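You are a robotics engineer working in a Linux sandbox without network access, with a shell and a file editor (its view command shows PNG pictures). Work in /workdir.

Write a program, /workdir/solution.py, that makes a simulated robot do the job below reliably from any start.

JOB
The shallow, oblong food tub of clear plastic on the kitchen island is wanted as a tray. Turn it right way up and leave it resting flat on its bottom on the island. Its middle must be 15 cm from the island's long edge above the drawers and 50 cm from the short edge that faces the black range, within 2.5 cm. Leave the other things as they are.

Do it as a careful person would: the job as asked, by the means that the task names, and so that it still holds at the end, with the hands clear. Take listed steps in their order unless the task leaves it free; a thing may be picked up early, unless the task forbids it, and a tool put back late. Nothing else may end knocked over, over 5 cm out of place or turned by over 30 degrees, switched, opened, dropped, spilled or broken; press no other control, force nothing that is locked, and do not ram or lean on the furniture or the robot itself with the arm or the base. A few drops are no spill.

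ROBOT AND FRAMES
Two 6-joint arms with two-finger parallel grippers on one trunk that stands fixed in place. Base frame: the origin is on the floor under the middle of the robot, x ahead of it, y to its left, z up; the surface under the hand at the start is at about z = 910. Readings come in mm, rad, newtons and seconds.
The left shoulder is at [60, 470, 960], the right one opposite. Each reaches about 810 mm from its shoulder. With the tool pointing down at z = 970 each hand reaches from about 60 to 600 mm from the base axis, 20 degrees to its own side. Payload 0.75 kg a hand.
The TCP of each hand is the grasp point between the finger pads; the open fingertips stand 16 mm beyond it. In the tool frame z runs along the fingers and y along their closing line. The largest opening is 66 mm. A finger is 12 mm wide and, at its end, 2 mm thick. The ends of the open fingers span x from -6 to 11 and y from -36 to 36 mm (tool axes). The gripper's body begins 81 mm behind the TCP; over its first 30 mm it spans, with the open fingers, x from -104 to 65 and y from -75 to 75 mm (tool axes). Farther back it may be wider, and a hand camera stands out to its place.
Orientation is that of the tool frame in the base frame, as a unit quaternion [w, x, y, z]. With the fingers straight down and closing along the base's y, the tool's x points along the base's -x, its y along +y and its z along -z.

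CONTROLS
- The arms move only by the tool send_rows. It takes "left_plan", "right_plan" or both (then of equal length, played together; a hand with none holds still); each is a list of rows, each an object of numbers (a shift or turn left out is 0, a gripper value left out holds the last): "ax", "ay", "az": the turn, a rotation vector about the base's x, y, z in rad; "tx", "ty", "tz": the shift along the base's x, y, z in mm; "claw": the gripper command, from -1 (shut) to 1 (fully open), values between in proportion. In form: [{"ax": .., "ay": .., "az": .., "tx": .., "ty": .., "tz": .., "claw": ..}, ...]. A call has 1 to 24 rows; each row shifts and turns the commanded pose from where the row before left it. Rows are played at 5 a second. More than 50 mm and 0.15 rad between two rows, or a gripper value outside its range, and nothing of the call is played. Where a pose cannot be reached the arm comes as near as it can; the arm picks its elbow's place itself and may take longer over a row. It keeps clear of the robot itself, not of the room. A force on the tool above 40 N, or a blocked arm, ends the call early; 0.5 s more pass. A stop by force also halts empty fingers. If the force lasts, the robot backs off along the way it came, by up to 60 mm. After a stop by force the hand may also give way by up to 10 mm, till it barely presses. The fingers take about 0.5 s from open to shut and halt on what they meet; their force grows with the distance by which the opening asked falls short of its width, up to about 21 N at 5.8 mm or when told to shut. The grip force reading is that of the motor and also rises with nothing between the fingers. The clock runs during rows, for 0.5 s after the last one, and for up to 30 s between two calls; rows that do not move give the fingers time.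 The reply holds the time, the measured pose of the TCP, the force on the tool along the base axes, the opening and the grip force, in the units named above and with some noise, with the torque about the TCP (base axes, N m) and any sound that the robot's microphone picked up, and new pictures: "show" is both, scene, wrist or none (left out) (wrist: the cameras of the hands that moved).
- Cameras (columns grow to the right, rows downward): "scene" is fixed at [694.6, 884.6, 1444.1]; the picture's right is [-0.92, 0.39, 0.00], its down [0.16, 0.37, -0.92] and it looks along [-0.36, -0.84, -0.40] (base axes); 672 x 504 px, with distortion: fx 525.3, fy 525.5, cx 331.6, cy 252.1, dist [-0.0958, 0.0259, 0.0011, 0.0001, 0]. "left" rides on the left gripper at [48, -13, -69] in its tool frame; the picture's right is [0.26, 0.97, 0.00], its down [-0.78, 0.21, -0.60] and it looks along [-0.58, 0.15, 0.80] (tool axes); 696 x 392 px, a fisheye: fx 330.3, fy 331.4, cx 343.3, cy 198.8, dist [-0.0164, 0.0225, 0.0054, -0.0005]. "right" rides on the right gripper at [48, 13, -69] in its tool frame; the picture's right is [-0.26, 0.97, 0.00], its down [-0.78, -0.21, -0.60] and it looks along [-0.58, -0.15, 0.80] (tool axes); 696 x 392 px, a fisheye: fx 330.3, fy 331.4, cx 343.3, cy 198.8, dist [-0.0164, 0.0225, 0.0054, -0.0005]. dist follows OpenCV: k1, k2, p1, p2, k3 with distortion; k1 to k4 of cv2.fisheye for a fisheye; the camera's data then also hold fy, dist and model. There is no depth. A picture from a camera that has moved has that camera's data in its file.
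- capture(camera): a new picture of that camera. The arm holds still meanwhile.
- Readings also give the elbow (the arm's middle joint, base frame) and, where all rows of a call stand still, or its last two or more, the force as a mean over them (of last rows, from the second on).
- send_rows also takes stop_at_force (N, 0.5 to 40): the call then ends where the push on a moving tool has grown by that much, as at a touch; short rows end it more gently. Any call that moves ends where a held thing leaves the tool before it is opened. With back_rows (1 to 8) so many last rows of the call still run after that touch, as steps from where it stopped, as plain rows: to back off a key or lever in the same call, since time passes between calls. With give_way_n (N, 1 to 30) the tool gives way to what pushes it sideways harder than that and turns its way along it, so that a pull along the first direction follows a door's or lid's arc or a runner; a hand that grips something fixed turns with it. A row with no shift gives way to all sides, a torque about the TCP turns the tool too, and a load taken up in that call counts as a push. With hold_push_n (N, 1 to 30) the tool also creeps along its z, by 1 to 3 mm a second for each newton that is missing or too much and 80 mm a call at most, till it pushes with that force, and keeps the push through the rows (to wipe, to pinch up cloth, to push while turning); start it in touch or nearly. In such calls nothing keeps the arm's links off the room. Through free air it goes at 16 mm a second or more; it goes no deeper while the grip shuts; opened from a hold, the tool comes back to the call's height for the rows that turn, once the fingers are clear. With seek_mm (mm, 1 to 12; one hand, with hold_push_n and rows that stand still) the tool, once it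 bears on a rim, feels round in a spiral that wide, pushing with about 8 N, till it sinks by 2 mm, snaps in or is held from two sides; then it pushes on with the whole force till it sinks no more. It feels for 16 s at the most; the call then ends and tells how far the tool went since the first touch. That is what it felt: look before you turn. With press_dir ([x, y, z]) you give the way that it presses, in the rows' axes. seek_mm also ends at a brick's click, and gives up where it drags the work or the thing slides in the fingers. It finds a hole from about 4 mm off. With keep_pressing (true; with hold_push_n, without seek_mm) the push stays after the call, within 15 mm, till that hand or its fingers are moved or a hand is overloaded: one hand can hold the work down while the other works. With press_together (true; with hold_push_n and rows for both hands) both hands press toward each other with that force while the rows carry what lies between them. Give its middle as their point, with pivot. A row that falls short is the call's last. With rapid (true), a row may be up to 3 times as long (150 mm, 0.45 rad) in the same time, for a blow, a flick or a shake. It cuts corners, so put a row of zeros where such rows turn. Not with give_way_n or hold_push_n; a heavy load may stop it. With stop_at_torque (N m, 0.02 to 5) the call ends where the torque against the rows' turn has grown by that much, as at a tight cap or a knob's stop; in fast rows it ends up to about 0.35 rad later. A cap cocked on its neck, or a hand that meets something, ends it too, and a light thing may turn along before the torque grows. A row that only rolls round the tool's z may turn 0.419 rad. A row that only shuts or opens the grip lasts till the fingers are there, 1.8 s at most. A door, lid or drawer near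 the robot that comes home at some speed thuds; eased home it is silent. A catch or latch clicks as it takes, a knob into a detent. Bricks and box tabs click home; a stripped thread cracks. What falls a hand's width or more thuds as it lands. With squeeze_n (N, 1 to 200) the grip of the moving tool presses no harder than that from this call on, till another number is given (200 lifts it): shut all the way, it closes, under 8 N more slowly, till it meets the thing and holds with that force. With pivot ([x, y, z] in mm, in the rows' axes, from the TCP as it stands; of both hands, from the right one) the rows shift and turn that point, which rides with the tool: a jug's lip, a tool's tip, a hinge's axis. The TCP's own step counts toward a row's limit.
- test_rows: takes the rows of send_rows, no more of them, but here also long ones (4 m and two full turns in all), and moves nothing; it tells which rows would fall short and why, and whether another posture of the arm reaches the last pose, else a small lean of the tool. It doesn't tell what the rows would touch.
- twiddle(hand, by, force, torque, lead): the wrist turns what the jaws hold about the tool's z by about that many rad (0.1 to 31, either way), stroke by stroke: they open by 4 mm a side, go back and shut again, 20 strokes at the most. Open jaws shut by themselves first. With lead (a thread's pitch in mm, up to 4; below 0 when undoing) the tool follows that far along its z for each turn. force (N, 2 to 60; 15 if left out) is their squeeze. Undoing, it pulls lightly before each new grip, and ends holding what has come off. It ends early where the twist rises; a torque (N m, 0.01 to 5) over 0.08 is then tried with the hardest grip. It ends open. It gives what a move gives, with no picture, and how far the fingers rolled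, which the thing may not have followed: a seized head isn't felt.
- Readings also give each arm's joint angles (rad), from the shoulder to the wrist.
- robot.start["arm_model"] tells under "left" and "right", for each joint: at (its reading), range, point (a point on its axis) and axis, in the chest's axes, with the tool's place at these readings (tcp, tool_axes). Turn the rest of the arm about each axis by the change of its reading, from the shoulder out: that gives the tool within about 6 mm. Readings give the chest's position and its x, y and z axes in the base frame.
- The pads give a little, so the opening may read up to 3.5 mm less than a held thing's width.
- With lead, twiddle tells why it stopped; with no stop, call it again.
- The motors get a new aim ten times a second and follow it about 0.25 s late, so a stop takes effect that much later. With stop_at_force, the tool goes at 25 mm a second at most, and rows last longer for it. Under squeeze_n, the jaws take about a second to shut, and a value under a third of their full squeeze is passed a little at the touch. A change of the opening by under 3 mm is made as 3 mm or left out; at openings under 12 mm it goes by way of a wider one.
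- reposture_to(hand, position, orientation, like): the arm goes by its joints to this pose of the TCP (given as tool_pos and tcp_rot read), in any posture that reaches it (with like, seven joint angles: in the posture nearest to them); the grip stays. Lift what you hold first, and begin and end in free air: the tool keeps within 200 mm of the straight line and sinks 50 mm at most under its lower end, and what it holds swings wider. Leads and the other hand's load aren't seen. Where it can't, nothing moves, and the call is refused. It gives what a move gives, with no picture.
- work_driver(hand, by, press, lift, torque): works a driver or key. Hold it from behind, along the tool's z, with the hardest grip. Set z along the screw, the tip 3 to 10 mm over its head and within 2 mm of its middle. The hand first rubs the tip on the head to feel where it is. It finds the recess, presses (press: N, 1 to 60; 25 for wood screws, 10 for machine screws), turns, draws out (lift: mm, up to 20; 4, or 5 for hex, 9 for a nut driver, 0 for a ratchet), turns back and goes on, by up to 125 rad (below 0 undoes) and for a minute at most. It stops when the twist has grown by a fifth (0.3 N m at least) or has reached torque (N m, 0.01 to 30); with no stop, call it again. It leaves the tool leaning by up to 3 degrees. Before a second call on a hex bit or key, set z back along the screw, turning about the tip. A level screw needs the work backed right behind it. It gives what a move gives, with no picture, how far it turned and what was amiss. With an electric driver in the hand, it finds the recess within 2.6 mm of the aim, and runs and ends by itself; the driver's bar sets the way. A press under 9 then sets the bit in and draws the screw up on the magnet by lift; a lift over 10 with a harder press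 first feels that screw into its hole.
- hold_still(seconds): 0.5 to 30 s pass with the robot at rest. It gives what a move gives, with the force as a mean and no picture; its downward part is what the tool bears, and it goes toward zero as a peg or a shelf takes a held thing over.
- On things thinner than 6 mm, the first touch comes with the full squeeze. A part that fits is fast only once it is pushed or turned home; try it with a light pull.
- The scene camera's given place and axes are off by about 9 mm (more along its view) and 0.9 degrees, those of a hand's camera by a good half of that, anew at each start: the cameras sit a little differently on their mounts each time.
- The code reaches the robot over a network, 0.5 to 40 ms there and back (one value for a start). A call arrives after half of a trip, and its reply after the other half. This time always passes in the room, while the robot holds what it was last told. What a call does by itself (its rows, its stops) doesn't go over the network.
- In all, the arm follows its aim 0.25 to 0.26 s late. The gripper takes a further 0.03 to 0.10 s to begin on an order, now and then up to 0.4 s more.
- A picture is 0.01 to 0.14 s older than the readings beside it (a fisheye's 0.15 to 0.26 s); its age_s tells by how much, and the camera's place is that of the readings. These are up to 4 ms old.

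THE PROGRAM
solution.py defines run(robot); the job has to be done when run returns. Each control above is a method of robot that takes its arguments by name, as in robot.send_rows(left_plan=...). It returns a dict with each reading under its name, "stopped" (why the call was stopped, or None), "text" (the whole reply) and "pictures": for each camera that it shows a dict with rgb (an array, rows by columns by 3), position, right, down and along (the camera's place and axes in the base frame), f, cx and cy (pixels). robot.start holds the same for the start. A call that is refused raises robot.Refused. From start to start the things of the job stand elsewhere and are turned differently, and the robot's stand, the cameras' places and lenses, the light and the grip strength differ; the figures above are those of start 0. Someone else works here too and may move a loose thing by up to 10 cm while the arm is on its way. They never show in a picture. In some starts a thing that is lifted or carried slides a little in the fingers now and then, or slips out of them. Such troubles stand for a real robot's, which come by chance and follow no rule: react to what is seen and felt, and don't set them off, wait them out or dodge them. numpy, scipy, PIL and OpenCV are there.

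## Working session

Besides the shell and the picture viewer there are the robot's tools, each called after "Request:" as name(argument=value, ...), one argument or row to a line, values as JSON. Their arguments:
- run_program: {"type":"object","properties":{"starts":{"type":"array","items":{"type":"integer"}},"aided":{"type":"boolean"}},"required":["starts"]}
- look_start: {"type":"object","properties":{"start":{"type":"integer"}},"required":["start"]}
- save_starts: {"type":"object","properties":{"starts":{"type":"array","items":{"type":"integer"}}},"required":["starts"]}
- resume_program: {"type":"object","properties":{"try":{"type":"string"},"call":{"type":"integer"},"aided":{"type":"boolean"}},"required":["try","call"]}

Start 0 reads:
t: 0.0
left_tool_pos: [300.2, 470.2, 1158.1]
left_tcp_rot: [-0.003, 0.001, 1.0, 0.0]
left_wrist_force: [0.0, 0.1, -0.1]
left_torque: [0.0, -0.04, -0.01]
left_finger_gap: 66.0
left_grip_force: 0.0
left_joint angles: [-0.002, -0.335, 0.0, 1.585, 0.0, 1.901, -0.003]
left_elbow: [17.0, 469.9, 1263.0]
right_tool_pos: [300.4, -470.1, 1158.2]
right_tcp_rot: [-0.004, -0.001, 1.0, 0.001]
right_wrist_force: [-0.2, -0.8, 0.1]
right_torque: [0.04, -0.06, 0.01]
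right_finger_gap: 66.0
right_grip_force: 0.2
right_joint angles: [-0.002, -0.337, 0.0, 1.585, 0.002, 1.901, -0.003]
right_elbow: [16.9, -469.8, 1263.0]
chest position: [-0.1, 0.0, 959.9]
chest axes: [[1.0, 0.0, 0.0], [0.0, 1.0, 0.0], [0.0, 0.0, 1.0]]
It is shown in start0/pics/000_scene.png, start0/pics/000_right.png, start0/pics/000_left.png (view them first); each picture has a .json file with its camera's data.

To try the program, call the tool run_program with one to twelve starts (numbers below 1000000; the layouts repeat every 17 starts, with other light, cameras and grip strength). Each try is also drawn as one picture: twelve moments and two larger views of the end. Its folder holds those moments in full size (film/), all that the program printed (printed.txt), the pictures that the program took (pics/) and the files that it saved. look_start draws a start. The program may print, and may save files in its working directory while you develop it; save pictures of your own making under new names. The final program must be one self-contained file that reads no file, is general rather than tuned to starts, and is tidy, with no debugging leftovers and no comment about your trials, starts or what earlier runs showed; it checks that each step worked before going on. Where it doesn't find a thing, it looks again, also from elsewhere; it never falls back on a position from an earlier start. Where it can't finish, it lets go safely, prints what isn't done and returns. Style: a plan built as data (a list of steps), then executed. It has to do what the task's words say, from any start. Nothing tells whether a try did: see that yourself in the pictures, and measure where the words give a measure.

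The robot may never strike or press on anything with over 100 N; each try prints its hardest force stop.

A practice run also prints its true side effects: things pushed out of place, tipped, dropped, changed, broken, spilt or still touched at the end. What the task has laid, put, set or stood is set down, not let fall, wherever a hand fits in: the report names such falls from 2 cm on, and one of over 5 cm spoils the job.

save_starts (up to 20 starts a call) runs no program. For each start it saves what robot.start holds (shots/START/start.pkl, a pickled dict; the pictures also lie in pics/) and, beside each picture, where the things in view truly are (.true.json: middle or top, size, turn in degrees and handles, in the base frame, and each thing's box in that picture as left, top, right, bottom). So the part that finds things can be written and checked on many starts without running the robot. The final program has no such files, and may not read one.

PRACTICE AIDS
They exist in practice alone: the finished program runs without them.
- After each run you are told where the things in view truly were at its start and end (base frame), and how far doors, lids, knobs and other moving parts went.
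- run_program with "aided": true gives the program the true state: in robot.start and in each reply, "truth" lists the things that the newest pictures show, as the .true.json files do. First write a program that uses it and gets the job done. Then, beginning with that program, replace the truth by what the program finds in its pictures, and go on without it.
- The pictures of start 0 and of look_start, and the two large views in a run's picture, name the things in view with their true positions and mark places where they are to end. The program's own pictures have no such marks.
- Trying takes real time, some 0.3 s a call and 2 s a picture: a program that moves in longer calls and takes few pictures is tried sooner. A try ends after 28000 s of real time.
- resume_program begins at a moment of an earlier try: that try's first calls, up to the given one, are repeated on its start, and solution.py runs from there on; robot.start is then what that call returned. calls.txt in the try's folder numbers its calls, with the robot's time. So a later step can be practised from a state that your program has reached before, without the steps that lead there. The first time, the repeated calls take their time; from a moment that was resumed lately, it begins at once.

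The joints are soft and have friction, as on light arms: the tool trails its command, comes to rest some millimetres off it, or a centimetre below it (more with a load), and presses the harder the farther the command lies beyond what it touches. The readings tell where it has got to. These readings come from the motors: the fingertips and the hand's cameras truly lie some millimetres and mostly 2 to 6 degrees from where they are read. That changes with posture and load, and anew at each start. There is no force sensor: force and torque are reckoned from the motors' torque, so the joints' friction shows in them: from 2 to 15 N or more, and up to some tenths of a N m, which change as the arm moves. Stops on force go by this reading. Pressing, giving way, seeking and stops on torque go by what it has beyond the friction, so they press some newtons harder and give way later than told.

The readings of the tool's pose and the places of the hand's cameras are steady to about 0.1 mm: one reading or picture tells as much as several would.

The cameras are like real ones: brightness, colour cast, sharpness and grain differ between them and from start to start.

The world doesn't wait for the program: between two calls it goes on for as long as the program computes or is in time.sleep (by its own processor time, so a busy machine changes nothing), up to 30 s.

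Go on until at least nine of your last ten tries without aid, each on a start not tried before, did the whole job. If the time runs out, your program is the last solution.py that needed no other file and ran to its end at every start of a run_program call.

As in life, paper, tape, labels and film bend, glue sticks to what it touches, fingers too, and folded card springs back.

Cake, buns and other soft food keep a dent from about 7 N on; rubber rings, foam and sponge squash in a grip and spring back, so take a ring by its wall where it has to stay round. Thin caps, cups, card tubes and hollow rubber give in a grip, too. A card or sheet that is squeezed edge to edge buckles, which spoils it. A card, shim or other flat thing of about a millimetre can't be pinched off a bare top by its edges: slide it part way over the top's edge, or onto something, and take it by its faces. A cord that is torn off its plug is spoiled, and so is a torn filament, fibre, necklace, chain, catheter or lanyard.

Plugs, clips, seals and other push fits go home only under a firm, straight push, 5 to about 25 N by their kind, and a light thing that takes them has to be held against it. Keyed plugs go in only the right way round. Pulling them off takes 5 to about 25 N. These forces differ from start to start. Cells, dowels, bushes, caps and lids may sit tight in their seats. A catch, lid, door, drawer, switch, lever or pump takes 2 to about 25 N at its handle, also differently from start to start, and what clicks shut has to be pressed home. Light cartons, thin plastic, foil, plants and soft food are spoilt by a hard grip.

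```bash
cd /workdir && ls -laR . | head -50 && cat start0/pics/*.json
```

```text
.:
total 16
drwxr-xr-x  4 agent agent 4096 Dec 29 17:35 .
drwxr-xr-x 22 root  root  4096 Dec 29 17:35 ..
drwxr-xr-x  2 agent agent 4096 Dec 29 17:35 pics
drwxr-xr-x  3 agent agent 4096 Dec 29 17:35 start0

./pics:
total 8
drwxr-xr-x 2 agent agent 4096 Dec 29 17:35 .
drwxr-xr-x 4 agent agent 4096 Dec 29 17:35 ..

./start0:
total 12
drwxr-xr-x 3 agent agent 4096 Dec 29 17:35 .
drwxr-xr-x 4 agent agent 4096 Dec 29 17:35 ..
drwxr-xr-x 2 agent agent 4096 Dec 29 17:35 pics

./start0/pics:
total 1328
drwxr-xr-x 2 agent agent   4096 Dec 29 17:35 .
drwxr-xr-x 3 agent agent   4096 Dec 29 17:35 ..
-rw-r--r-- 1 agent agent    273 Jan  1  1970 000_left.json
-rw-r--r-- 1 agent agent 396470 Jan  1  1970 000_left.png
-rw-r--r-- 1 agent agent    275 Jan  1  1970 000_right.json
-rw-r--r-- 1 agent agent 401942 Jan  1  1970 000_right.png
-rw-r--r-- 1 agent agent    273 Jan  1  1970 000_scene.json
-rw-r--r-- 1 agent agent 532890 Jan  1  1970 000_scene.png
{"position": [253.2, 457.1, 1228.3], "right": [-0.2551, 0.9669, 0.0011], "down": [0.7807, 0.2053, 0.5902], "along": [0.5704, 0.1515, -0.8073], "f": 330.3, "cx": 343.3, "cy": 198.8, "fy": 331.4, "dist": [-0.0164, 0.0225, 0.0054, -0.0005], "model": "fisheye", "age_s": 0.164}{"position": [252.8, -458.0, 1229.0], "right": [0.2536, 0.9673, -0.0009], "down": [0.7803, -0.204, 0.5912], "along": [0.5718, -0.1506, -0.8065], "f": 330.3, "cx": 343.3, "cy": 198.8, "fy": 331.4, "dist": [-0.0164, 0.0225, 0.0054, -0.0005], "model": "fisheye", "age_s": 0.166}{"position": [694.6, 884.6, 1444.1], "right": [-0.9194, 0.3934, 0.0], "down": [0.1566, 0.366, -0.9174], "along": [-0.3609, -0.8434, -0.3981], "f": 525.3, "cx": 331.6, "cy": 252.1, "fy": 525.5, "dist": [-0.0958, 0.0259, 0.0011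, 0.0001, 0], "model": "radial", "age_s": 0.098}
```

View /workdir/start0/pics/000_scene.png

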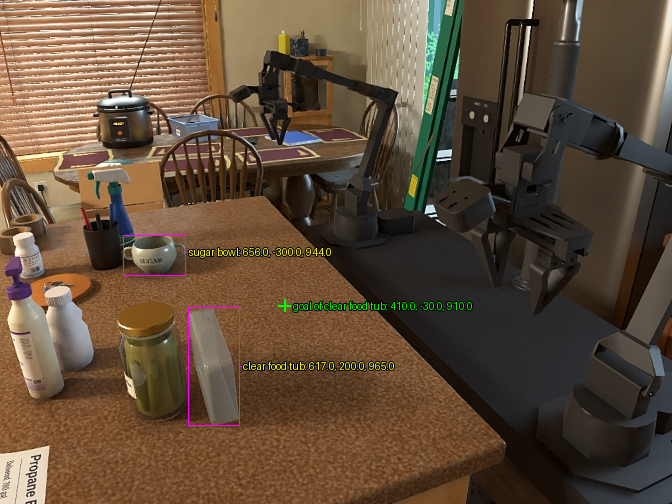

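View /workdir/start0/pics/000_right.png

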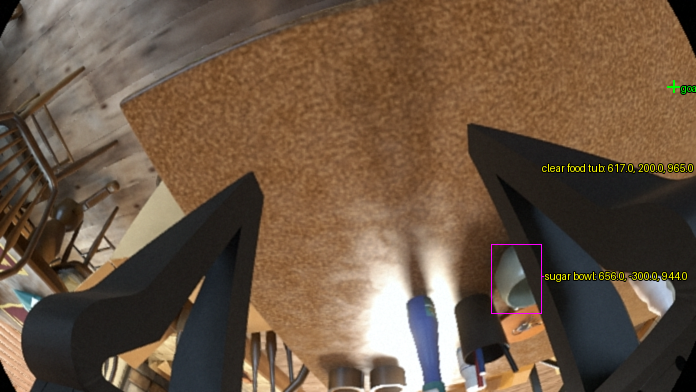

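View /workdir/start0/pics/000_left.png

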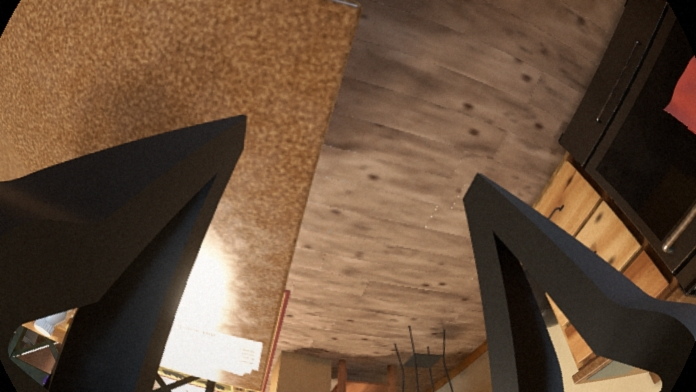

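Request:
save_starts(
  starts=[0,1,2,3,4,5,6,7,8,9,10,11,12,13,14,15,16],
)

```text
shots/0: start.pkl, pics/000_scene.true.json, pics/000_right.true.json, pics/000_left.true.json
shots/1: start.pkl, pics/000_scene.true.json, pics/000_right.true.json, pics/000_left.true.json
shots/2: start.pkl, pics/000_scene.true.json, pics/000_right.true.json, pics/000_left.true.json
shots/3: start.pkl, pics/000_scene.true.json, pics/000_right.true.json, pics/000_left.true.json
shots/4: start.pkl, pics/000_scene.true.json, pics/000_right.true.json, pics/000_left.true.json
shots/5: start.pkl, pics/000_scene.true.json, pics/000_right.true.json, pics/000_left.true.json
shots/6: start.pkl, pics/000_scene.true.json, pics/000_right.true.json, pics/000_left.true.json
shots/7: start.pkl, pics/000_scene.true.json, pics/000_right.true.json, pics/000_left.true.json
shots/8: start.pkl, pics/000_scene.true.json, pics/000_right.true.json, pics/000_left.true.json
shots/9: start.pkl, pics/000_scene.true.json, pics/000_right.true.json, pics/000_left.true.json
shots/10: start.pkl, pics/000_scene.true.json, pics/000_right.true.json, pics/000_left.true.json
shots/11: start.pkl, pics/000_scene.true.json, pics/000_right.true.json, pics/000_left.true.json
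shots/12: start.pkl, pics/000_scene.true.json, pics/000_right.true.json, pics/000_left.true.json
shots/13: start.pkl, pics/000_scene.true.json, pics/000_right.true.json, pics/000_left.true.json
shots/14: start.pkl, pics/000_scene.true.json, pics/000_right.true.json, pics/000_left.true.json
shots/15: start.pkl, pics/000_scene.true.json, pics/000_right.true.json, pics/000_left.true.json
shots/16: start.pkl, pics/000_scene.true.json, pics/000_right.true.json, pics/000_left.true.json
```

```bash
cd /workdir && nproc && free -g && python3 -c "import numpy, scipy, cv2, PIL; print(numpy.__version__, scipy.__version__, cv2.__version__, PIL.__version__)"; python3 --version; pip list 2>/dev/null | head -50
```

```text
2
               total        used        free      shared  buff/cache   available
Mem:               3           0           3           0           0           3
Swap:              0           0           0
2.3.5 1.16.1 4.12.0 12.3.0
Python 3.13.15
```

```bash
cd /workdir && ls -R shots/0 && cat shots/0/pics/*.true.json && python3 -c "
import pickle
s=pickle.load(open('shots/0/start.pkl','rb'))
for k,v in s.items():
    if k=='pictures':
        for c,p in v.items():
            print(c,{a:(b if a!='rgb' else b.shape) for a,b in p.items()})
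    else: print(k,':',v)
"
```

```text
shots/0:
pics
start.pkl

shots/0/pics:
000_left.json
000_left.png
000_left.true.json
000_right.json
000_right.png
000_right.true.json
000_scene.json
000_scene.png
000_scene.true.json
{"time_s": 0.0, "things": [{"name": "clear food tub", "centre": [617.0, 200.0, 965.0], "size": [170.0, 110.0, 40.0], "yaw": 89.0, "tilt": 90, "foot_top_z": [910.0, 1020.0]}, {"name": "island far edge", "top": [395.0, -140.0, 910.0], "size": [1160.0, 240.0], "yaw": 90.0}, {"name": "sugar bowl", "centre": [656.0, -300.0, 944.0], "size": [145.0, 95.0, 68.0], "yaw": 165.0, "tilt": 0, "foot_top_z": [910.0, 978.0]}]}{"time_s": 0.0, "things": [{"name": "clear food tub", "centre": [617.0, 200.0, 965.0], "size": [170.0, 110.0, 40.0], "yaw": 89.0, "tilt": 90, "foot_top_z": [910.0, 1020.0], "box": [707, 162, 727, 174]}, {"name": "island far edge", "top": [395.0, -140.0, 910.0], "size": [1160.0, 240.0], "yaw": 90.0}, {"name": "sugar bowl", "centre": [656.0, -300.0, 944.0], "size": [145.0, 95.0, 68.0], "yaw": 165.0, "tilt": 0, "foot_top_z": [910.0, 978.0], "box": [491, 244, 541, 313]}]}{"time_s": 0.0, "things": [{"name": "clear food tub", "centre": [617.0, 200.0, 965.0], "size": [170.0, 110.0, 40.0], "yaw": 89.0, "tilt": 90, "foot_top_z": [910.0, 1020.0], "box": [188, 307, 239, 425]}, {"name": "island far edge", "top": [395.0, -140.0, 910.0], "size": [1160.0, 240.0], "yaw": 90.0}, {"name": "sugar bowl", "centre": [656.0, -300.0, 944.0], "size": [145.0, 95.0, 68.0], "yaw": 165.0, "tilt": 0, "foot_top_z": [910.0, 978.0], "box": [123, 235, 185, 275]}]}stopped : None
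text : t: 0.0
left_tool_pos: [300.2, 470.2, 1158.1]
left_tcp_rot: [-0.003, 0.001, 1.0, 0.0]
left_wrist_force: [0.0, 0.1, -0.1]
left_torque: [0.0, -0.04, -0.01]
left_finger_gap: 66.0
left_grip_force: 0.0
left_joint angles: [-0.002, -0.335, 0.0, 1.585, 0.0, 1.901, -0.003]
left_elbow: [17.0, 469.9, 1263.0]
right_tool_pos: [300.4, -470.1, 1158.2]
right_tcp_rot: [-0.004, -0.001, 1.0, 0.001]
right_wrist_force: [-0.2, -0.8, 0.1]
right_torque: [0.04, -0.06, 0.01]
right_finger_gap: 66.0
right_grip_force: 0.2
right_joint angles: [-0.002, -0.337, 0.0, 1.585, 0.002, 1.901, -0.003]
right_elbow: [16.9, -469.8, 1263.0]
chest position: [-0.1, 0.0, 959.9]
chest axes: [[1.0, 0.0, 0.0], [0.0, 1.0, 0.0], [0.0, 0.0, 1.0]]
t : 0.0
left_tool_pos : [300.2, 470.2, 1158.1]
left_tcp_rot : [-0.003, 0.001, 1.0, 0.0]
left_wrist_force : [0.0, 0.1, -0.1]
left_torque : [0.0, -0.04, -0.01]
left_finger_gap : 66.0
left_grip_force : 0.0
left_joint angles : [-0.002, -0.335, 0.0, 1.585, 0.0, 1.901, -0.003]
left_elbow : [17.0, 469.9, 1263.0]
right_tool_pos : [300.4, -470.1, 1158.2]
right_tcp_rot : [-0.004, -0.001, 1.0, 0.001]
right_wrist_force : [-0.2, -0.8, 0.1]
right_torque : [0.04, -0.06, 0.01]
right_finger_gap : 66.0
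right_grip_force : 0.2
right_joint angles : [-0.002, -0.337, 0.0, 1.585, 0.002, 1.901, -0.003]
right_elbow : [16.9, -469.8, 1263.0]
chest position : [-0.1, 0.0, 959.9]
chest axes : [[1.0, 0.0, 0.0], [0.0, 1.0, 0.0], [0.0, 0.0, 1.0]]
scene {'position': array([ 694.6,  884.6, 1444.1]), 'right': array([-0.9194,  0.3934,  0.    ]), 'down': array([ 0.1566,  0.366 , -0.9174]), 'along': array([-0.3609, -0.8434, -0.3981]), 'f': 525.3, 'cx': 331.6, 'cy': 252.1, 'fy': 525.5, 'dist': array([-0.0958,  0.0259,  0.0011,  0.0001,  0.    ]), 'model': 'radial', 'age_s': 0.098, 'rgb': (504, 672, 3)}
right {'position': array([ 252.8, -458. , 1229. ]), 'right': array([ 2.536e-01,  9.673e-01, -9.000e-04]), 'down': array([ 0.7803, -0.204 ,  0.5912]), 'along': array([ 0.5718, -0.1506, -0.8065]), 'f': 330.3, 'cx': 343.3, 'cy': 198.8, 'fy': 331.4, 'dist': array([-0.0164,  0.0225,  0.0054, -0.0005]), 'model': 'fisheye', 'age_s': 0.166, 'rgb': (392, 696, 3)}
left {'position': array([ 253.2,  457.1, 1228.3]), 'right': array([-0.2551,  0.9669,  0.0011]), 'down': array([0.7807, 0.2053, 0.5902]), 'along': array([ 0.5704,  0.1515, -0.8073]), 'f': 330.3, 'cx': 343.3, 'cy': 198.8, 'fy': 331.4, 'dist': array([-0.0164,  0.0225,  0.0054, -0.0005]), 'model': 'fisheye', 'age_s': 0.164, 'rgb': (392, 696, 3)}
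arm_model : {'left': {'at': [-0.00175, -0.33545, 0.0, 1.58406, 0.0007, 1.90119, -0.00419], 'range': [[-3.05433, 3.05433], [-1.81514, 1.22173], [0.0, 0.0], [0.03491, 3.10669], [-3.05433, 3.05433], [-1.8326, 2.19911], [-3.05433, 3.05433]], 'point': [[60.0, 470.0, -48.0], [60.0, 470.0, 0.0], [60.0, 470.0, 0.0], [17.5, 469.9, 302.9], [207.2, 470.3, 366.2], [302.0, 470.4, 397.9], [301.2, 470.4, 293.1]], 'axis': [[0.0, 0.0, -1.0], [-0.0018, 1.0, 0.0], [0.0, 0.0, 0.0], [-0.0018, 1.0, 0.0], [-0.9486, -0.0017, -0.3166], [-0.0016, 1.0, -0.0007], [0.0083, 0.0007, 1.0]], 'slides': [False, False, False, False, False, False, False], 'tcp': [300.5, 470.3, 198.1], 'tool_axes': [[-1.0, 0.0017, 0.0075], [0.0017, 1.0, -0.0007], [-0.0075, -0.0007, -1.0]]}, 'right': {'at': [-0.00087, -0.33615, 0.0, 1.58389, 0.00122, 1.90084, -0.00314], 'range': [[-3.05433, 3.05433], [-1.81514, 1.22173], [0.0, 0.0], [0.03491, 3.10669], [-3.05433, 3.05433], [-1.8326, 2.19911], [-3.05433, 3.05433]], 'point': [[60.0, -470.0, -48.1], [60.0, -470.0, 0.0], [60.0, -470.0, 0.0], [17.3, -470.0, 302.9], [206.9, -470.1, 366.3], [301.7, -470.2, 398.1], [301.0, -470.1, 293.4]], 'axis': [[0.0, 0.0, 1.0], [0.001, 1.0, 0.0], [0.0, 0.0, 0.0], [0.001, 1.0, 0.0], [0.9483, -0.0009, 0.3175], [0.0006, 1.0, 0.0011], [-0.007, 0.0011, -1.0]], 'slides': [False, False, False, False, False, False, False], 'tcp': [300.4, -470.0, 198.4], 'tool_axes': [[-1.0, -0.0018, 0.0062], [-0.0018, 1.0, 0.0012], [-0.0062, 0.0011, -1.0]]}}
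```

```bash
cd /workdir && mkdir -p dev && cat > dev/mont.py <<'E'
import sys, cv2, numpy as np
def montage(imgs, cols, out, labels=None, scale=1.0):
    ims=[cv2.imread(i) if isinstance(i,str) else i.copy() for i in imgs]
    if scale!=1: ims=[cv2.resize(i,None,fx=scale,fy=scale,interpolation=cv2.INTER_AREA if scale<1 else cv2.INTER_CUBIC) for i in ims]
    h=max(i.shape[0] for i in ims); w=max(i.shape[1] for i in ims)
    rows=(len(ims)+cols-1)//cols
    M=np.zeros((rows*h,cols*w,3),np.uint8)
    for k,i in enumerate(ims):
        if i.ndim==2: i=cv2.cvtColor(i,cv2.COLOR_GRAY2BGR)
        if labels: cv2.putText(i,str(labels[k]),(5,20),0,0.6,(0,255,255),2)
        r,c=divmod(k,cols); M[r*h:r*h+i.shape[0],c*w:c*w+i.shape[1]]=i
    cv2.imwrite(out,M)
E
cd dev && python3 -c "
from mont import *
for a,(lo,hi) in enumerate([(0,6),(6,12),(12,17)]):
    montage([f'../shots/{i}/pics/000_scene.png' for i in range(lo,hi)],3,f'm{a}.png',list(range(lo,hi)))
"
```

```text
(no output)
```

View /workdir/dev/m0.png

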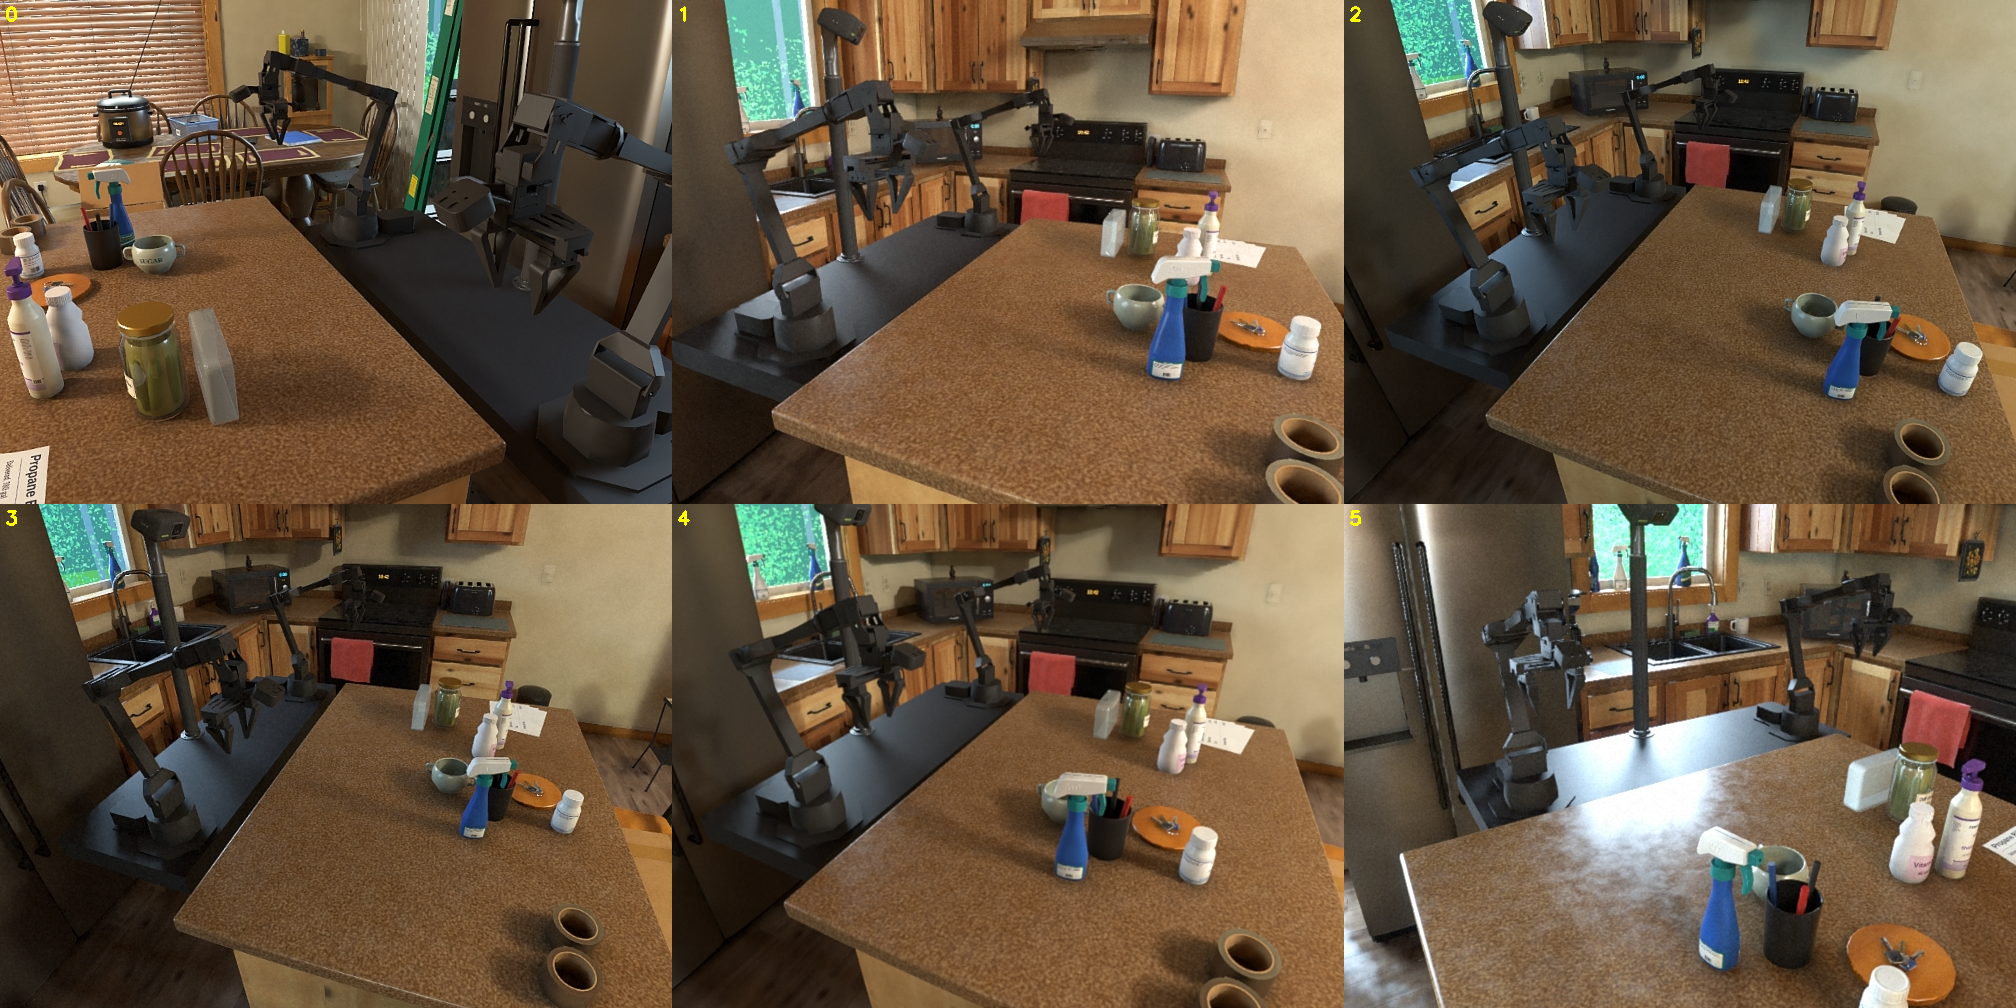

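View /workdir/dev/m1.png

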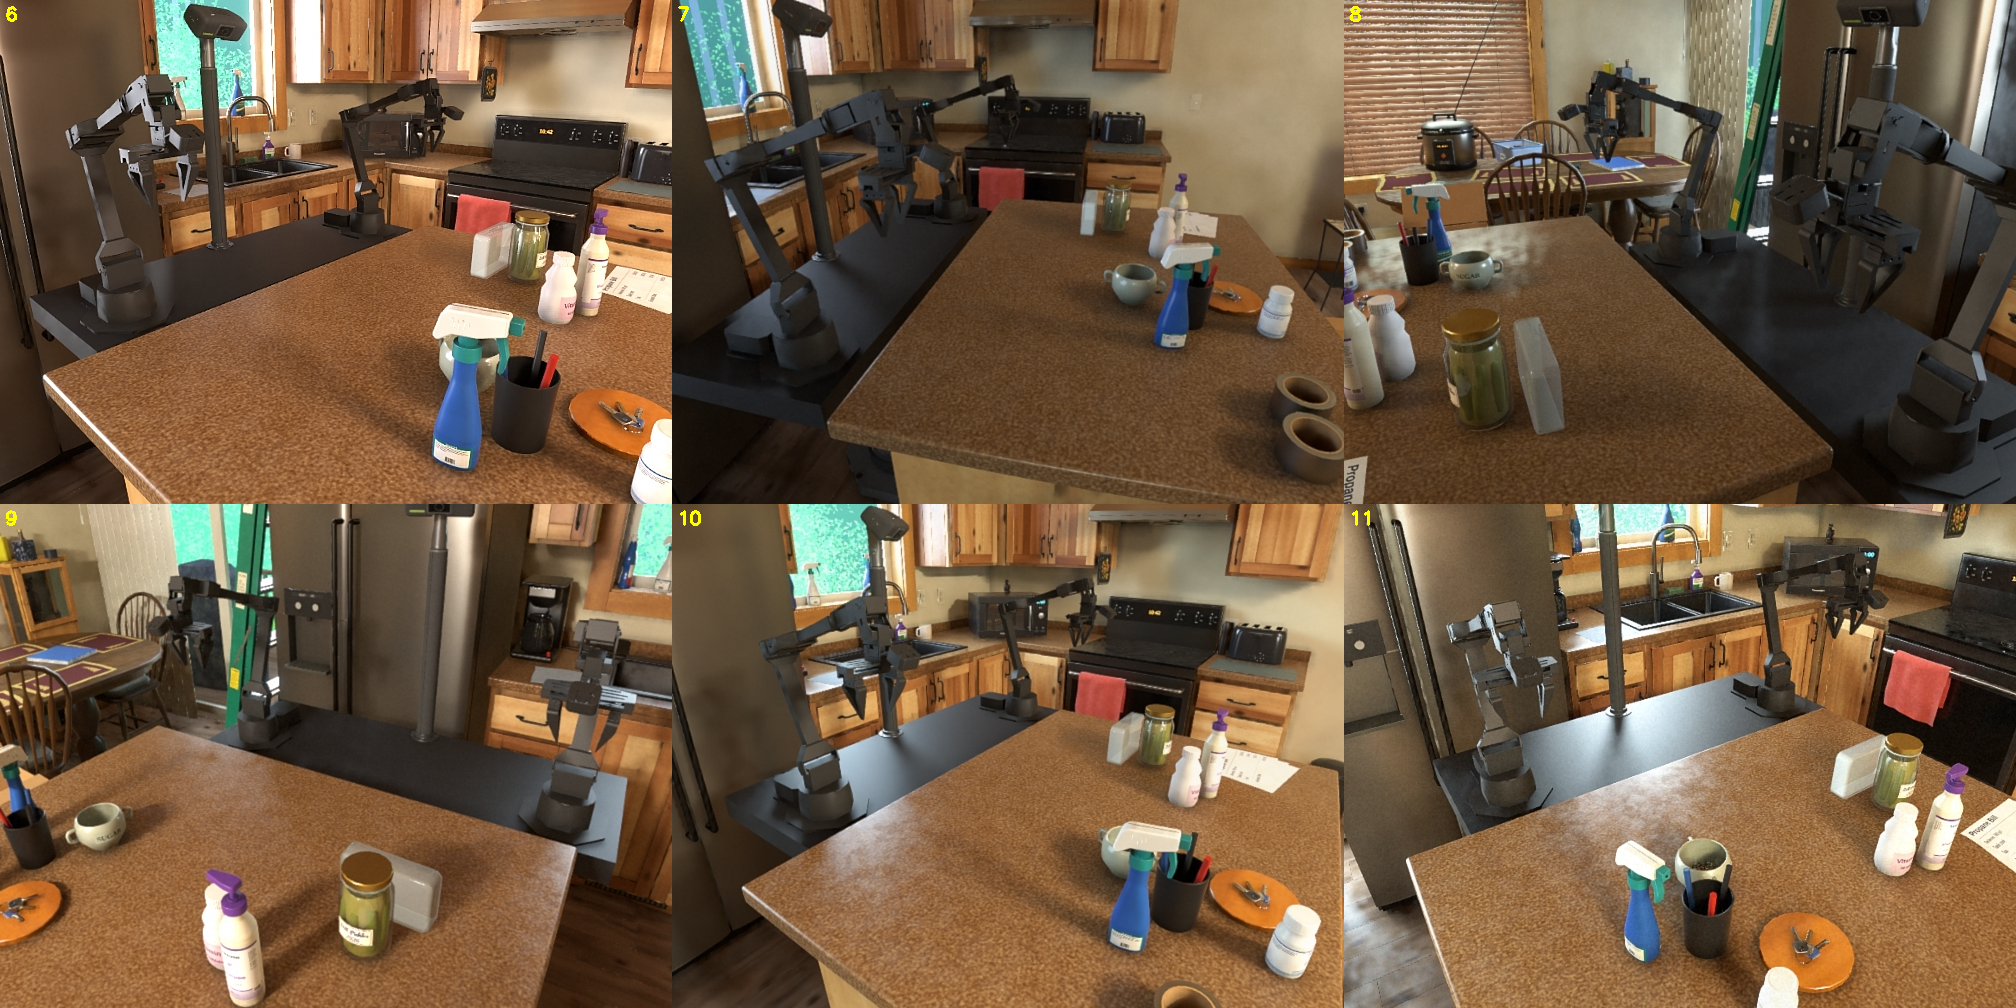

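View /workdir/dev/m2.png

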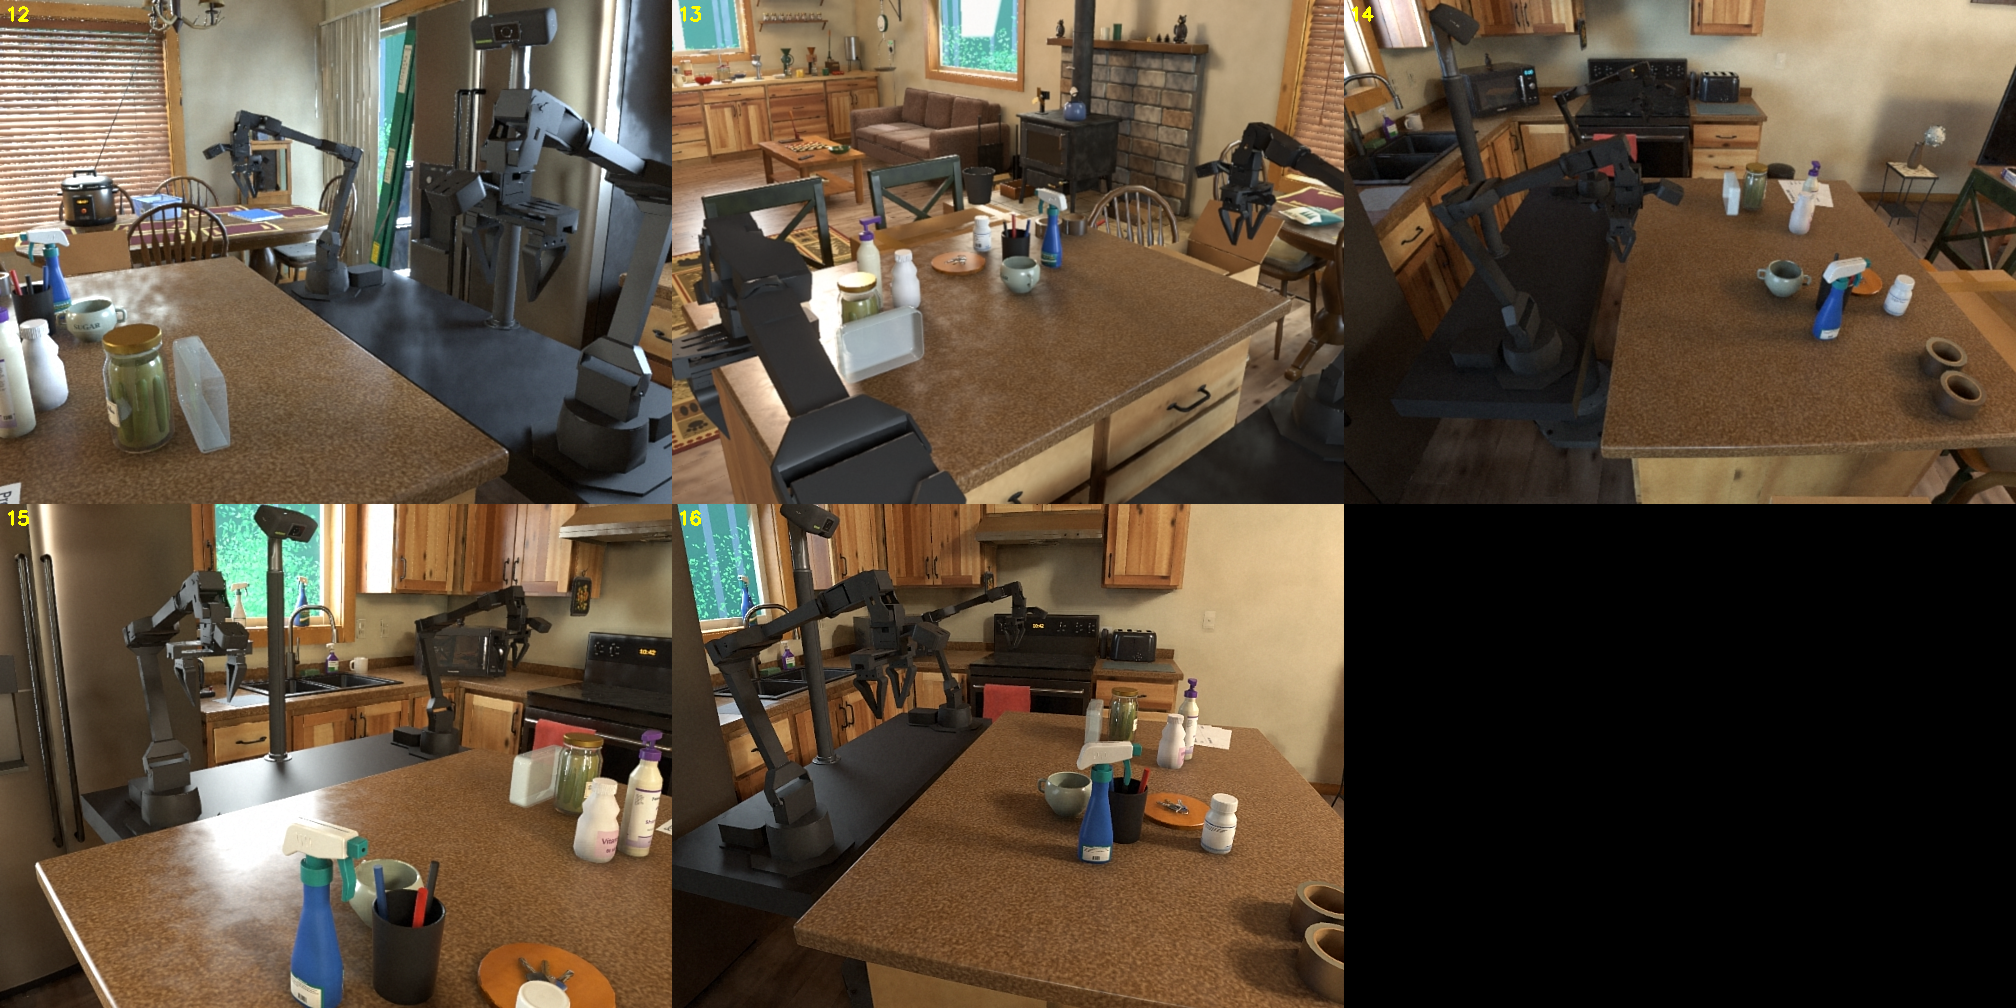

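```bash
cd /workdir && python3 -c "
import json,pickle
for i in range(17):
    t=json.load(open(f'shots/{i}/pics/000_scene.true.json'))
    s=pickle.load(open(f'shots/{i}/start.pkl','rb'))
    print(i, s['scene']['position'] if 'scene' in s else s['pictures']['scene']['position'], s['pictures']['scene']['along'], s['left_tool_pos'], s['chest position'])
    for x in t['things']: print('    ',{k:v for k,v in x.items() if k not in ('box',)})
"
```

```text
0 [ 694.6  884.6 1444.1] [-0.3609 -0.8434 -0.3981] [300.2, 470.2, 1158.1] [-0.1, 0.0, 959.9]
     {'name': 'clear food tub', 'centre': [617.0, 200.0, 965.0], 'size': [170.0, 110.0, 40.0], 'yaw': 89.0, 'tilt': 90, 'foot_top_z': [910.0, 1020.0]}
     {'name': 'island far edge', 'top': [395.0, -140.0, 910.0], 'size': [1160.0, 240.0], 'yaw': 90.0}
     {'name': 'sugar bowl', 'centre': [656.0, -300.0, 944.0], 'size': [145.0, 95.0, 68.0], 'yaw': 165.0, 'tilt': 0, 'foot_top_z': [910.0, 978.0]}
1 [  792.8 -1124.8  1348.2] [-0.3425  0.8748 -0.3427] [300.5, 470.3, 1158.1] [-0.0, 0.0, 959.9]
     {'name': 'clear food tub', 'centre': [617.0, 200.0, 965.0], 'size': [170.0, 110.0, 40.0], 'yaw': 89.0, 'tilt': 90, 'foot_top_z': [910.0, 1020.0]}
     {'name': 'island far edge', 'top': [395.0, -140.0, 910.0], 'size': [1160.0, 240.0], 'yaw': 90.0}
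2 [  774.  -1078.5  1532.1] [-0.3062  0.8026 -0.5119] [300.6, 470.7, 1158.2] [-0.1, 0.1, 960.1]
     {'name': 'clear food tub', 'centre': [617.0, 200.0, 965.0], 'size': [170.0, 110.0, 40.0], 'yaw': 89.0, 'tilt': 90, 'foot_top_z': [910.0, 1020.0]}
     {'name': 'island far edge', 'top': [395.0, -140.0, 910.0], 'size': [1160.0, 240.0], 'yaw': 90.0}
3 [  715.8 -1084.6  1568.4] [-0.2514  0.8005 -0.544 ] [300.5, 470.5, 1158.2] [-0.1, 0.0, 960.1]
     {'name': 'clear food tub', 'centre': [617.0, 200.0, 965.0], 'size': [170.0, 110.0, 40.0], 'yaw': 89.0, 'tilt': 90, 'foot_top_z': [910.0, 1020.0]}
     {'name': 'island far edge', 'top': [395.0, -140.0, 910.0], 'size': [1160.0, 240.0], 'yaw': 90.0}
4 [  839.7 -1070.6  1477.3] [-0.3692  0.8071 -0.4608] [300.3, 469.9, 1158.4] [-0.1, 0.0, 959.9]
     {'name': 'clear food tub', 'centre': [617.0, 200.0, 965.0], 'size': [170.0, 110.0, 40.0], 'yaw': 89.0, 'tilt': 90, 'foot_top_z': [910.0, 1020.0]}
     {'name': 'island far edge', 'top': [395.0, -140.0, 910.0], 'size': [1160.0, 240.0], 'yaw': 90.0}
     {'name': 'spray bottle', 'centre': [707.0, -466.0, 1015.0], 'size': [98.0, 45.0, 210.0], 'yaw': -170.0, 'tilt': 0, 'foot_top_z': [910.0, 1120.0]}
     {'name': 'sugar bowl', 'centre': [632.0, -300.0, 944.0], 'size': [145.0, 95.0, 68.0], 'yaw': 165.0, 'tilt': 0, 'foot_top_z': [910.0, 978.0]}
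     {'name': 'third spray bottle trigger', 'centre': [737.0, -461.0, 1076.0], 'handles': [[743.0, -460.0, 1071.0]], 'moves': 'turns', 'axis': [-0.17, 0.98, 0.0], 'pivot': [732.0, -462.0, 1099.0], 'now': -0.0, 'shut_open': [0.0, 20.0]}
5 [1251.  -794.9 1471.1] [-0.7786  0.4933 -0.3879] [300.1, 470.3, 1158.2] [0.0, -0.1, 959.9]
     {'name': 'clear food tub', 'centre': [617.0, 150.0, 965.0], 'size': [170.0, 110.0, 40.0], 'yaw': 89.0, 'tilt': 90, 'foot_top_z': [910.0, 1020.0]}
     {'name': 'island far edge', 'top': [395.0, -190.0, 910.0], 'size': [1160.0, 240.0], 'yaw': 90.0}
6 [1129.2 -954.4 1359.6] [-0.633   0.7051 -0.3196] [300.0, 469.8, 1158.3] [-0.0, 0.0, 960.1]
     {'name': 'clear food tub', 'centre': [667.0, 200.0, 965.0], 'size': [170.0, 110.0, 40.0], 'yaw': 89.0, 'tilt': 90, 'foot_top_z': [910.0, 1020.0]}
     {'name': 'island far edge', 'top': [445.0, -140.0, 910.0], 'size': [1160.0, 240.0], 'yaw': 90.0}
7 [  641.3 -1110.4  1410.3] [-0.2121  0.889  -0.4058] [300.2, 469.8, 1157.6] [-0.1, 0.0, 960.1]
     {'name': 'clear food tub', 'centre': [617.0, 250.0, 965.0], 'size': [170.0, 110.0, 40.0], 'yaw': 89.0, 'tilt': 90, 'foot_top_z': [910.0, 1020.0]}
     {'name': 'island far edge', 'top': [395.0, -90.0, 910.0], 'size': [1160.0, 240.0], 'yaw': 90.0}
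8 [ 716.7  884.  1412.7] [-0.3958 -0.8465 -0.3559] [300.0, 470.1, 1158.2] [0.2, -0.0, 959.9]
     {'name': 'clear food tub', 'centre': [617.0, 200.0, 965.0], 'size': [170.0, 110.0, 40.0], 'yaw': 89.0, 'tilt': 90, 'foot_top_z': [910.0, 1020.0]}
     {'name': 'island far edge', 'top': [395.0, -140.0, 910.0], 'size': [1160.0, 240.0], 'yaw': 90.0}
9 [1201.1  504.7 1564.5] [-0.7591 -0.4519 -0.4687] [300.4, 470.2, 1158.3] [-0.1, 0.1, 960.0]
     {'name': 'clear food tub', 'centre': [617.0, 250.0, 965.0], 'size': [170.0, 110.0, 40.0], 'yaw': 89.0, 'tilt': 90, 'foot_top_z': [910.0, 1020.0]}
     {'name': 'island far edge', 'top': [395.0, -90.0, 910.0], 'size': [1160.0, 240.0], 'yaw': 90.0}
10 [  992.3 -1046.5  1449.2] [-0.5184  0.7449 -0.4199] [300.5, 470.0, 1158.0] [0.0, 0.0, 959.8]
     {'name': 'clear food tub', 'centre': [617.0, 150.0, 965.0], 'size': [170.0, 110.0, 40.0], 'yaw': 89.0, 'tilt': 90, 'foot_top_z': [910.0, 1020.0]}
     {'name': 'island far edge', 'top': [395.0, -190.0, 910.0], 'size': [1160.0, 240.0], 'yaw': 90.0}
11 [1192.7 -737.3 1589.3] [-0.7041  0.4951 -0.509 ] [300.2, 469.6, 1158.2] [0.0, -0.2, 959.9]
     {'name': 'clear food tub', 'centre': [617.0, 200.0, 965.0], 'size': [170.0, 110.0, 40.0], 'yaw': 89.0, 'tilt': 90, 'foot_top_z': [910.0, 1020.0]}
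     {'name': 'island far edge', 'top': [395.0, -140.0, 910.0], 'size': [1160.0, 240.0], 'yaw': 90.0}
     {'name': 'sugar bowl', 'centre': [654.0, -300.0, 944.0], 'size': [145.0, 95.0, 68.0], 'yaw': 165.0, 'tilt': 0, 'foot_top_z': [910.0, 978.0]}
     {'name': 'spray bottle', 'centre': [729.0, -466.0, 1015.0], 'size': [98.0, 45.0, 210.0], 'yaw': -170.0, 'tilt': 0, 'foot_top_z': [910.0, 1120.0]}
12 [ 751.8  891.3 1335.8] [-0.4466 -0.8589 -0.2508] [300.5, 470.3, 1157.5] [0.1, 0.2, 959.9]
     {'name': 'clear food tub', 'centre': [617.0, 200.0, 965.0], 'size': [170.0, 110.0, 40.0], 'yaw': 89.0, 'tilt': 90, 'foot_top_z': [910.0, 1020.0]}
     {'name': 'island far edge', 'top': [395.0, -140.0, 910.0], 'size': [1160.0, 240.0], 'yaw': 90.0}
13 [-286.6  589.2 1550.9] [ 0.7338 -0.564  -0.3787] [300.5, 469.8, 1157.9] [-0.1, -0.1, 960.0]
     {'name': 'clear food tub', 'centre': [667.0, 150.0, 965.0], 'size': [170.0, 110.0, 40.0], 'yaw': 89.0, 'tilt': 90, 'foot_top_z': [910.0, 1020.0]}
     {'name': 'island far edge', 'top': [445.0, -190.0, 910.0], 'size': [1160.0, 240.0], 'yaw': 90.0}
14 [  394.3 -1127.7  1586. ] [ 0.0128  0.8351 -0.55  ] [300.8, 470.6, 1158.0] [-0.2, -0.1, 960.2]
     {'name': 'clear food tub', 'centre': [617.0, 200.0, 965.0], 'size': [170.0, 110.0, 40.0], 'yaw': 89.0, 'tilt': 90, 'foot_top_z': [910.0, 1020.0]}
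     {'name': 'island far edge', 'top': [395.0, -140.0, 910.0], 'size': [1160.0, 240.0], 'yaw': 90.0}
15 [1193.  -912.2 1331.3] [-0.751   0.6041 -0.2666] [300.4, 469.8, 1157.8] [-0.1, -0.1, 960.0]
     {'name': 'clear food tub', 'centre': [617.0, 150.0, 965.0], 'size': [170.0, 110.0, 40.0], 'yaw': 89.0, 'tilt': 90, 'foot_top_z': [910.0, 1020.0]}
     {'name': 'island far edge', 'top': [395.0, -190.0, 910.0], 'size': [1160.0, 240.0], 'yaw': 90.0}
16 [  676.1 -1161.3  1357.7] [-0.2361  0.9039 -0.3566] [300.3, 470.1, 1158.4] [0.1, -0.0, 960.1]
     {'name': 'clear food tub', 'centre': [617.0, 200.0, 965.0], 'size': [170.0, 110.0, 40.0], 'yaw': 89.0, 'tilt': 90, 'foot_top_z': [910.0, 1020.0]}
     {'name': 'island far edge', 'top': [395.0, -140.0, 910.0], 'size': [1160.0, 240.0], 'yaw': 90.0}
     {'name': 'spray bottle', 'centre': [672.0, -466.0, 1015.0], 'size': [98.0, 45.0, 210.0], 'yaw': -170.0, 'tilt': 0, 'foot_top_z': [910.0, 1120.0]}
     {'name': 'sugar bowl', 'centre': [597.0, -300.0, 944.0], 'size': [145.0, 95.0, 68.0], 'yaw': 165.0, 'tilt': 0, 'foot_top_z': [910.0, 978.0]}
     {'name': 'third spray bottle trigger', 'centre': [702.0, -461.0, 1076.0], 'handles': [[708.0, -460.0, 1071.0]], 'moves': 'turns', 'axis': [-0.17, 0.98, 0.0], 'pivot': [697.0, -462.0, 1099.0], 'now': -0.0, 'shut_open': [0.0, 20.0]}
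     {'name': 'pen', 'centre': [684.0, -388.0, 984.0], 'size': [10.0, 10.0, 140.0], 'yaw': 90.0, 'tilt': 9, 'foot_top_z': [913.0, 1054.0]}
```

```bash
cd /workdir/dev && python3 -c "
from mont import *
import json
ims=[]
for i in range(17):
    t=json.load(open(f'../shots/{i}/pics/000_scene.true.json'))
    b=t['things'][0]['box']
    im=cv2.imread(f'../shots/{i}/pics/000_scene.png')
    cx,cy=(b[0]+b[2])//2,(b[1]+b[3])//2
    r=int(max(b[2]-b[0],b[3]-b[1])*0.75)
    c=cv2.getRectSubPix(im,(2*r,2*r),(cx,cy))
    ims.append(cv2.resize(c,(330,330),interpolation=cv2.INTER_CUBIC))
montage(ims,6,'z.png',list(range(17)))
"
```

```text
(no output)
```

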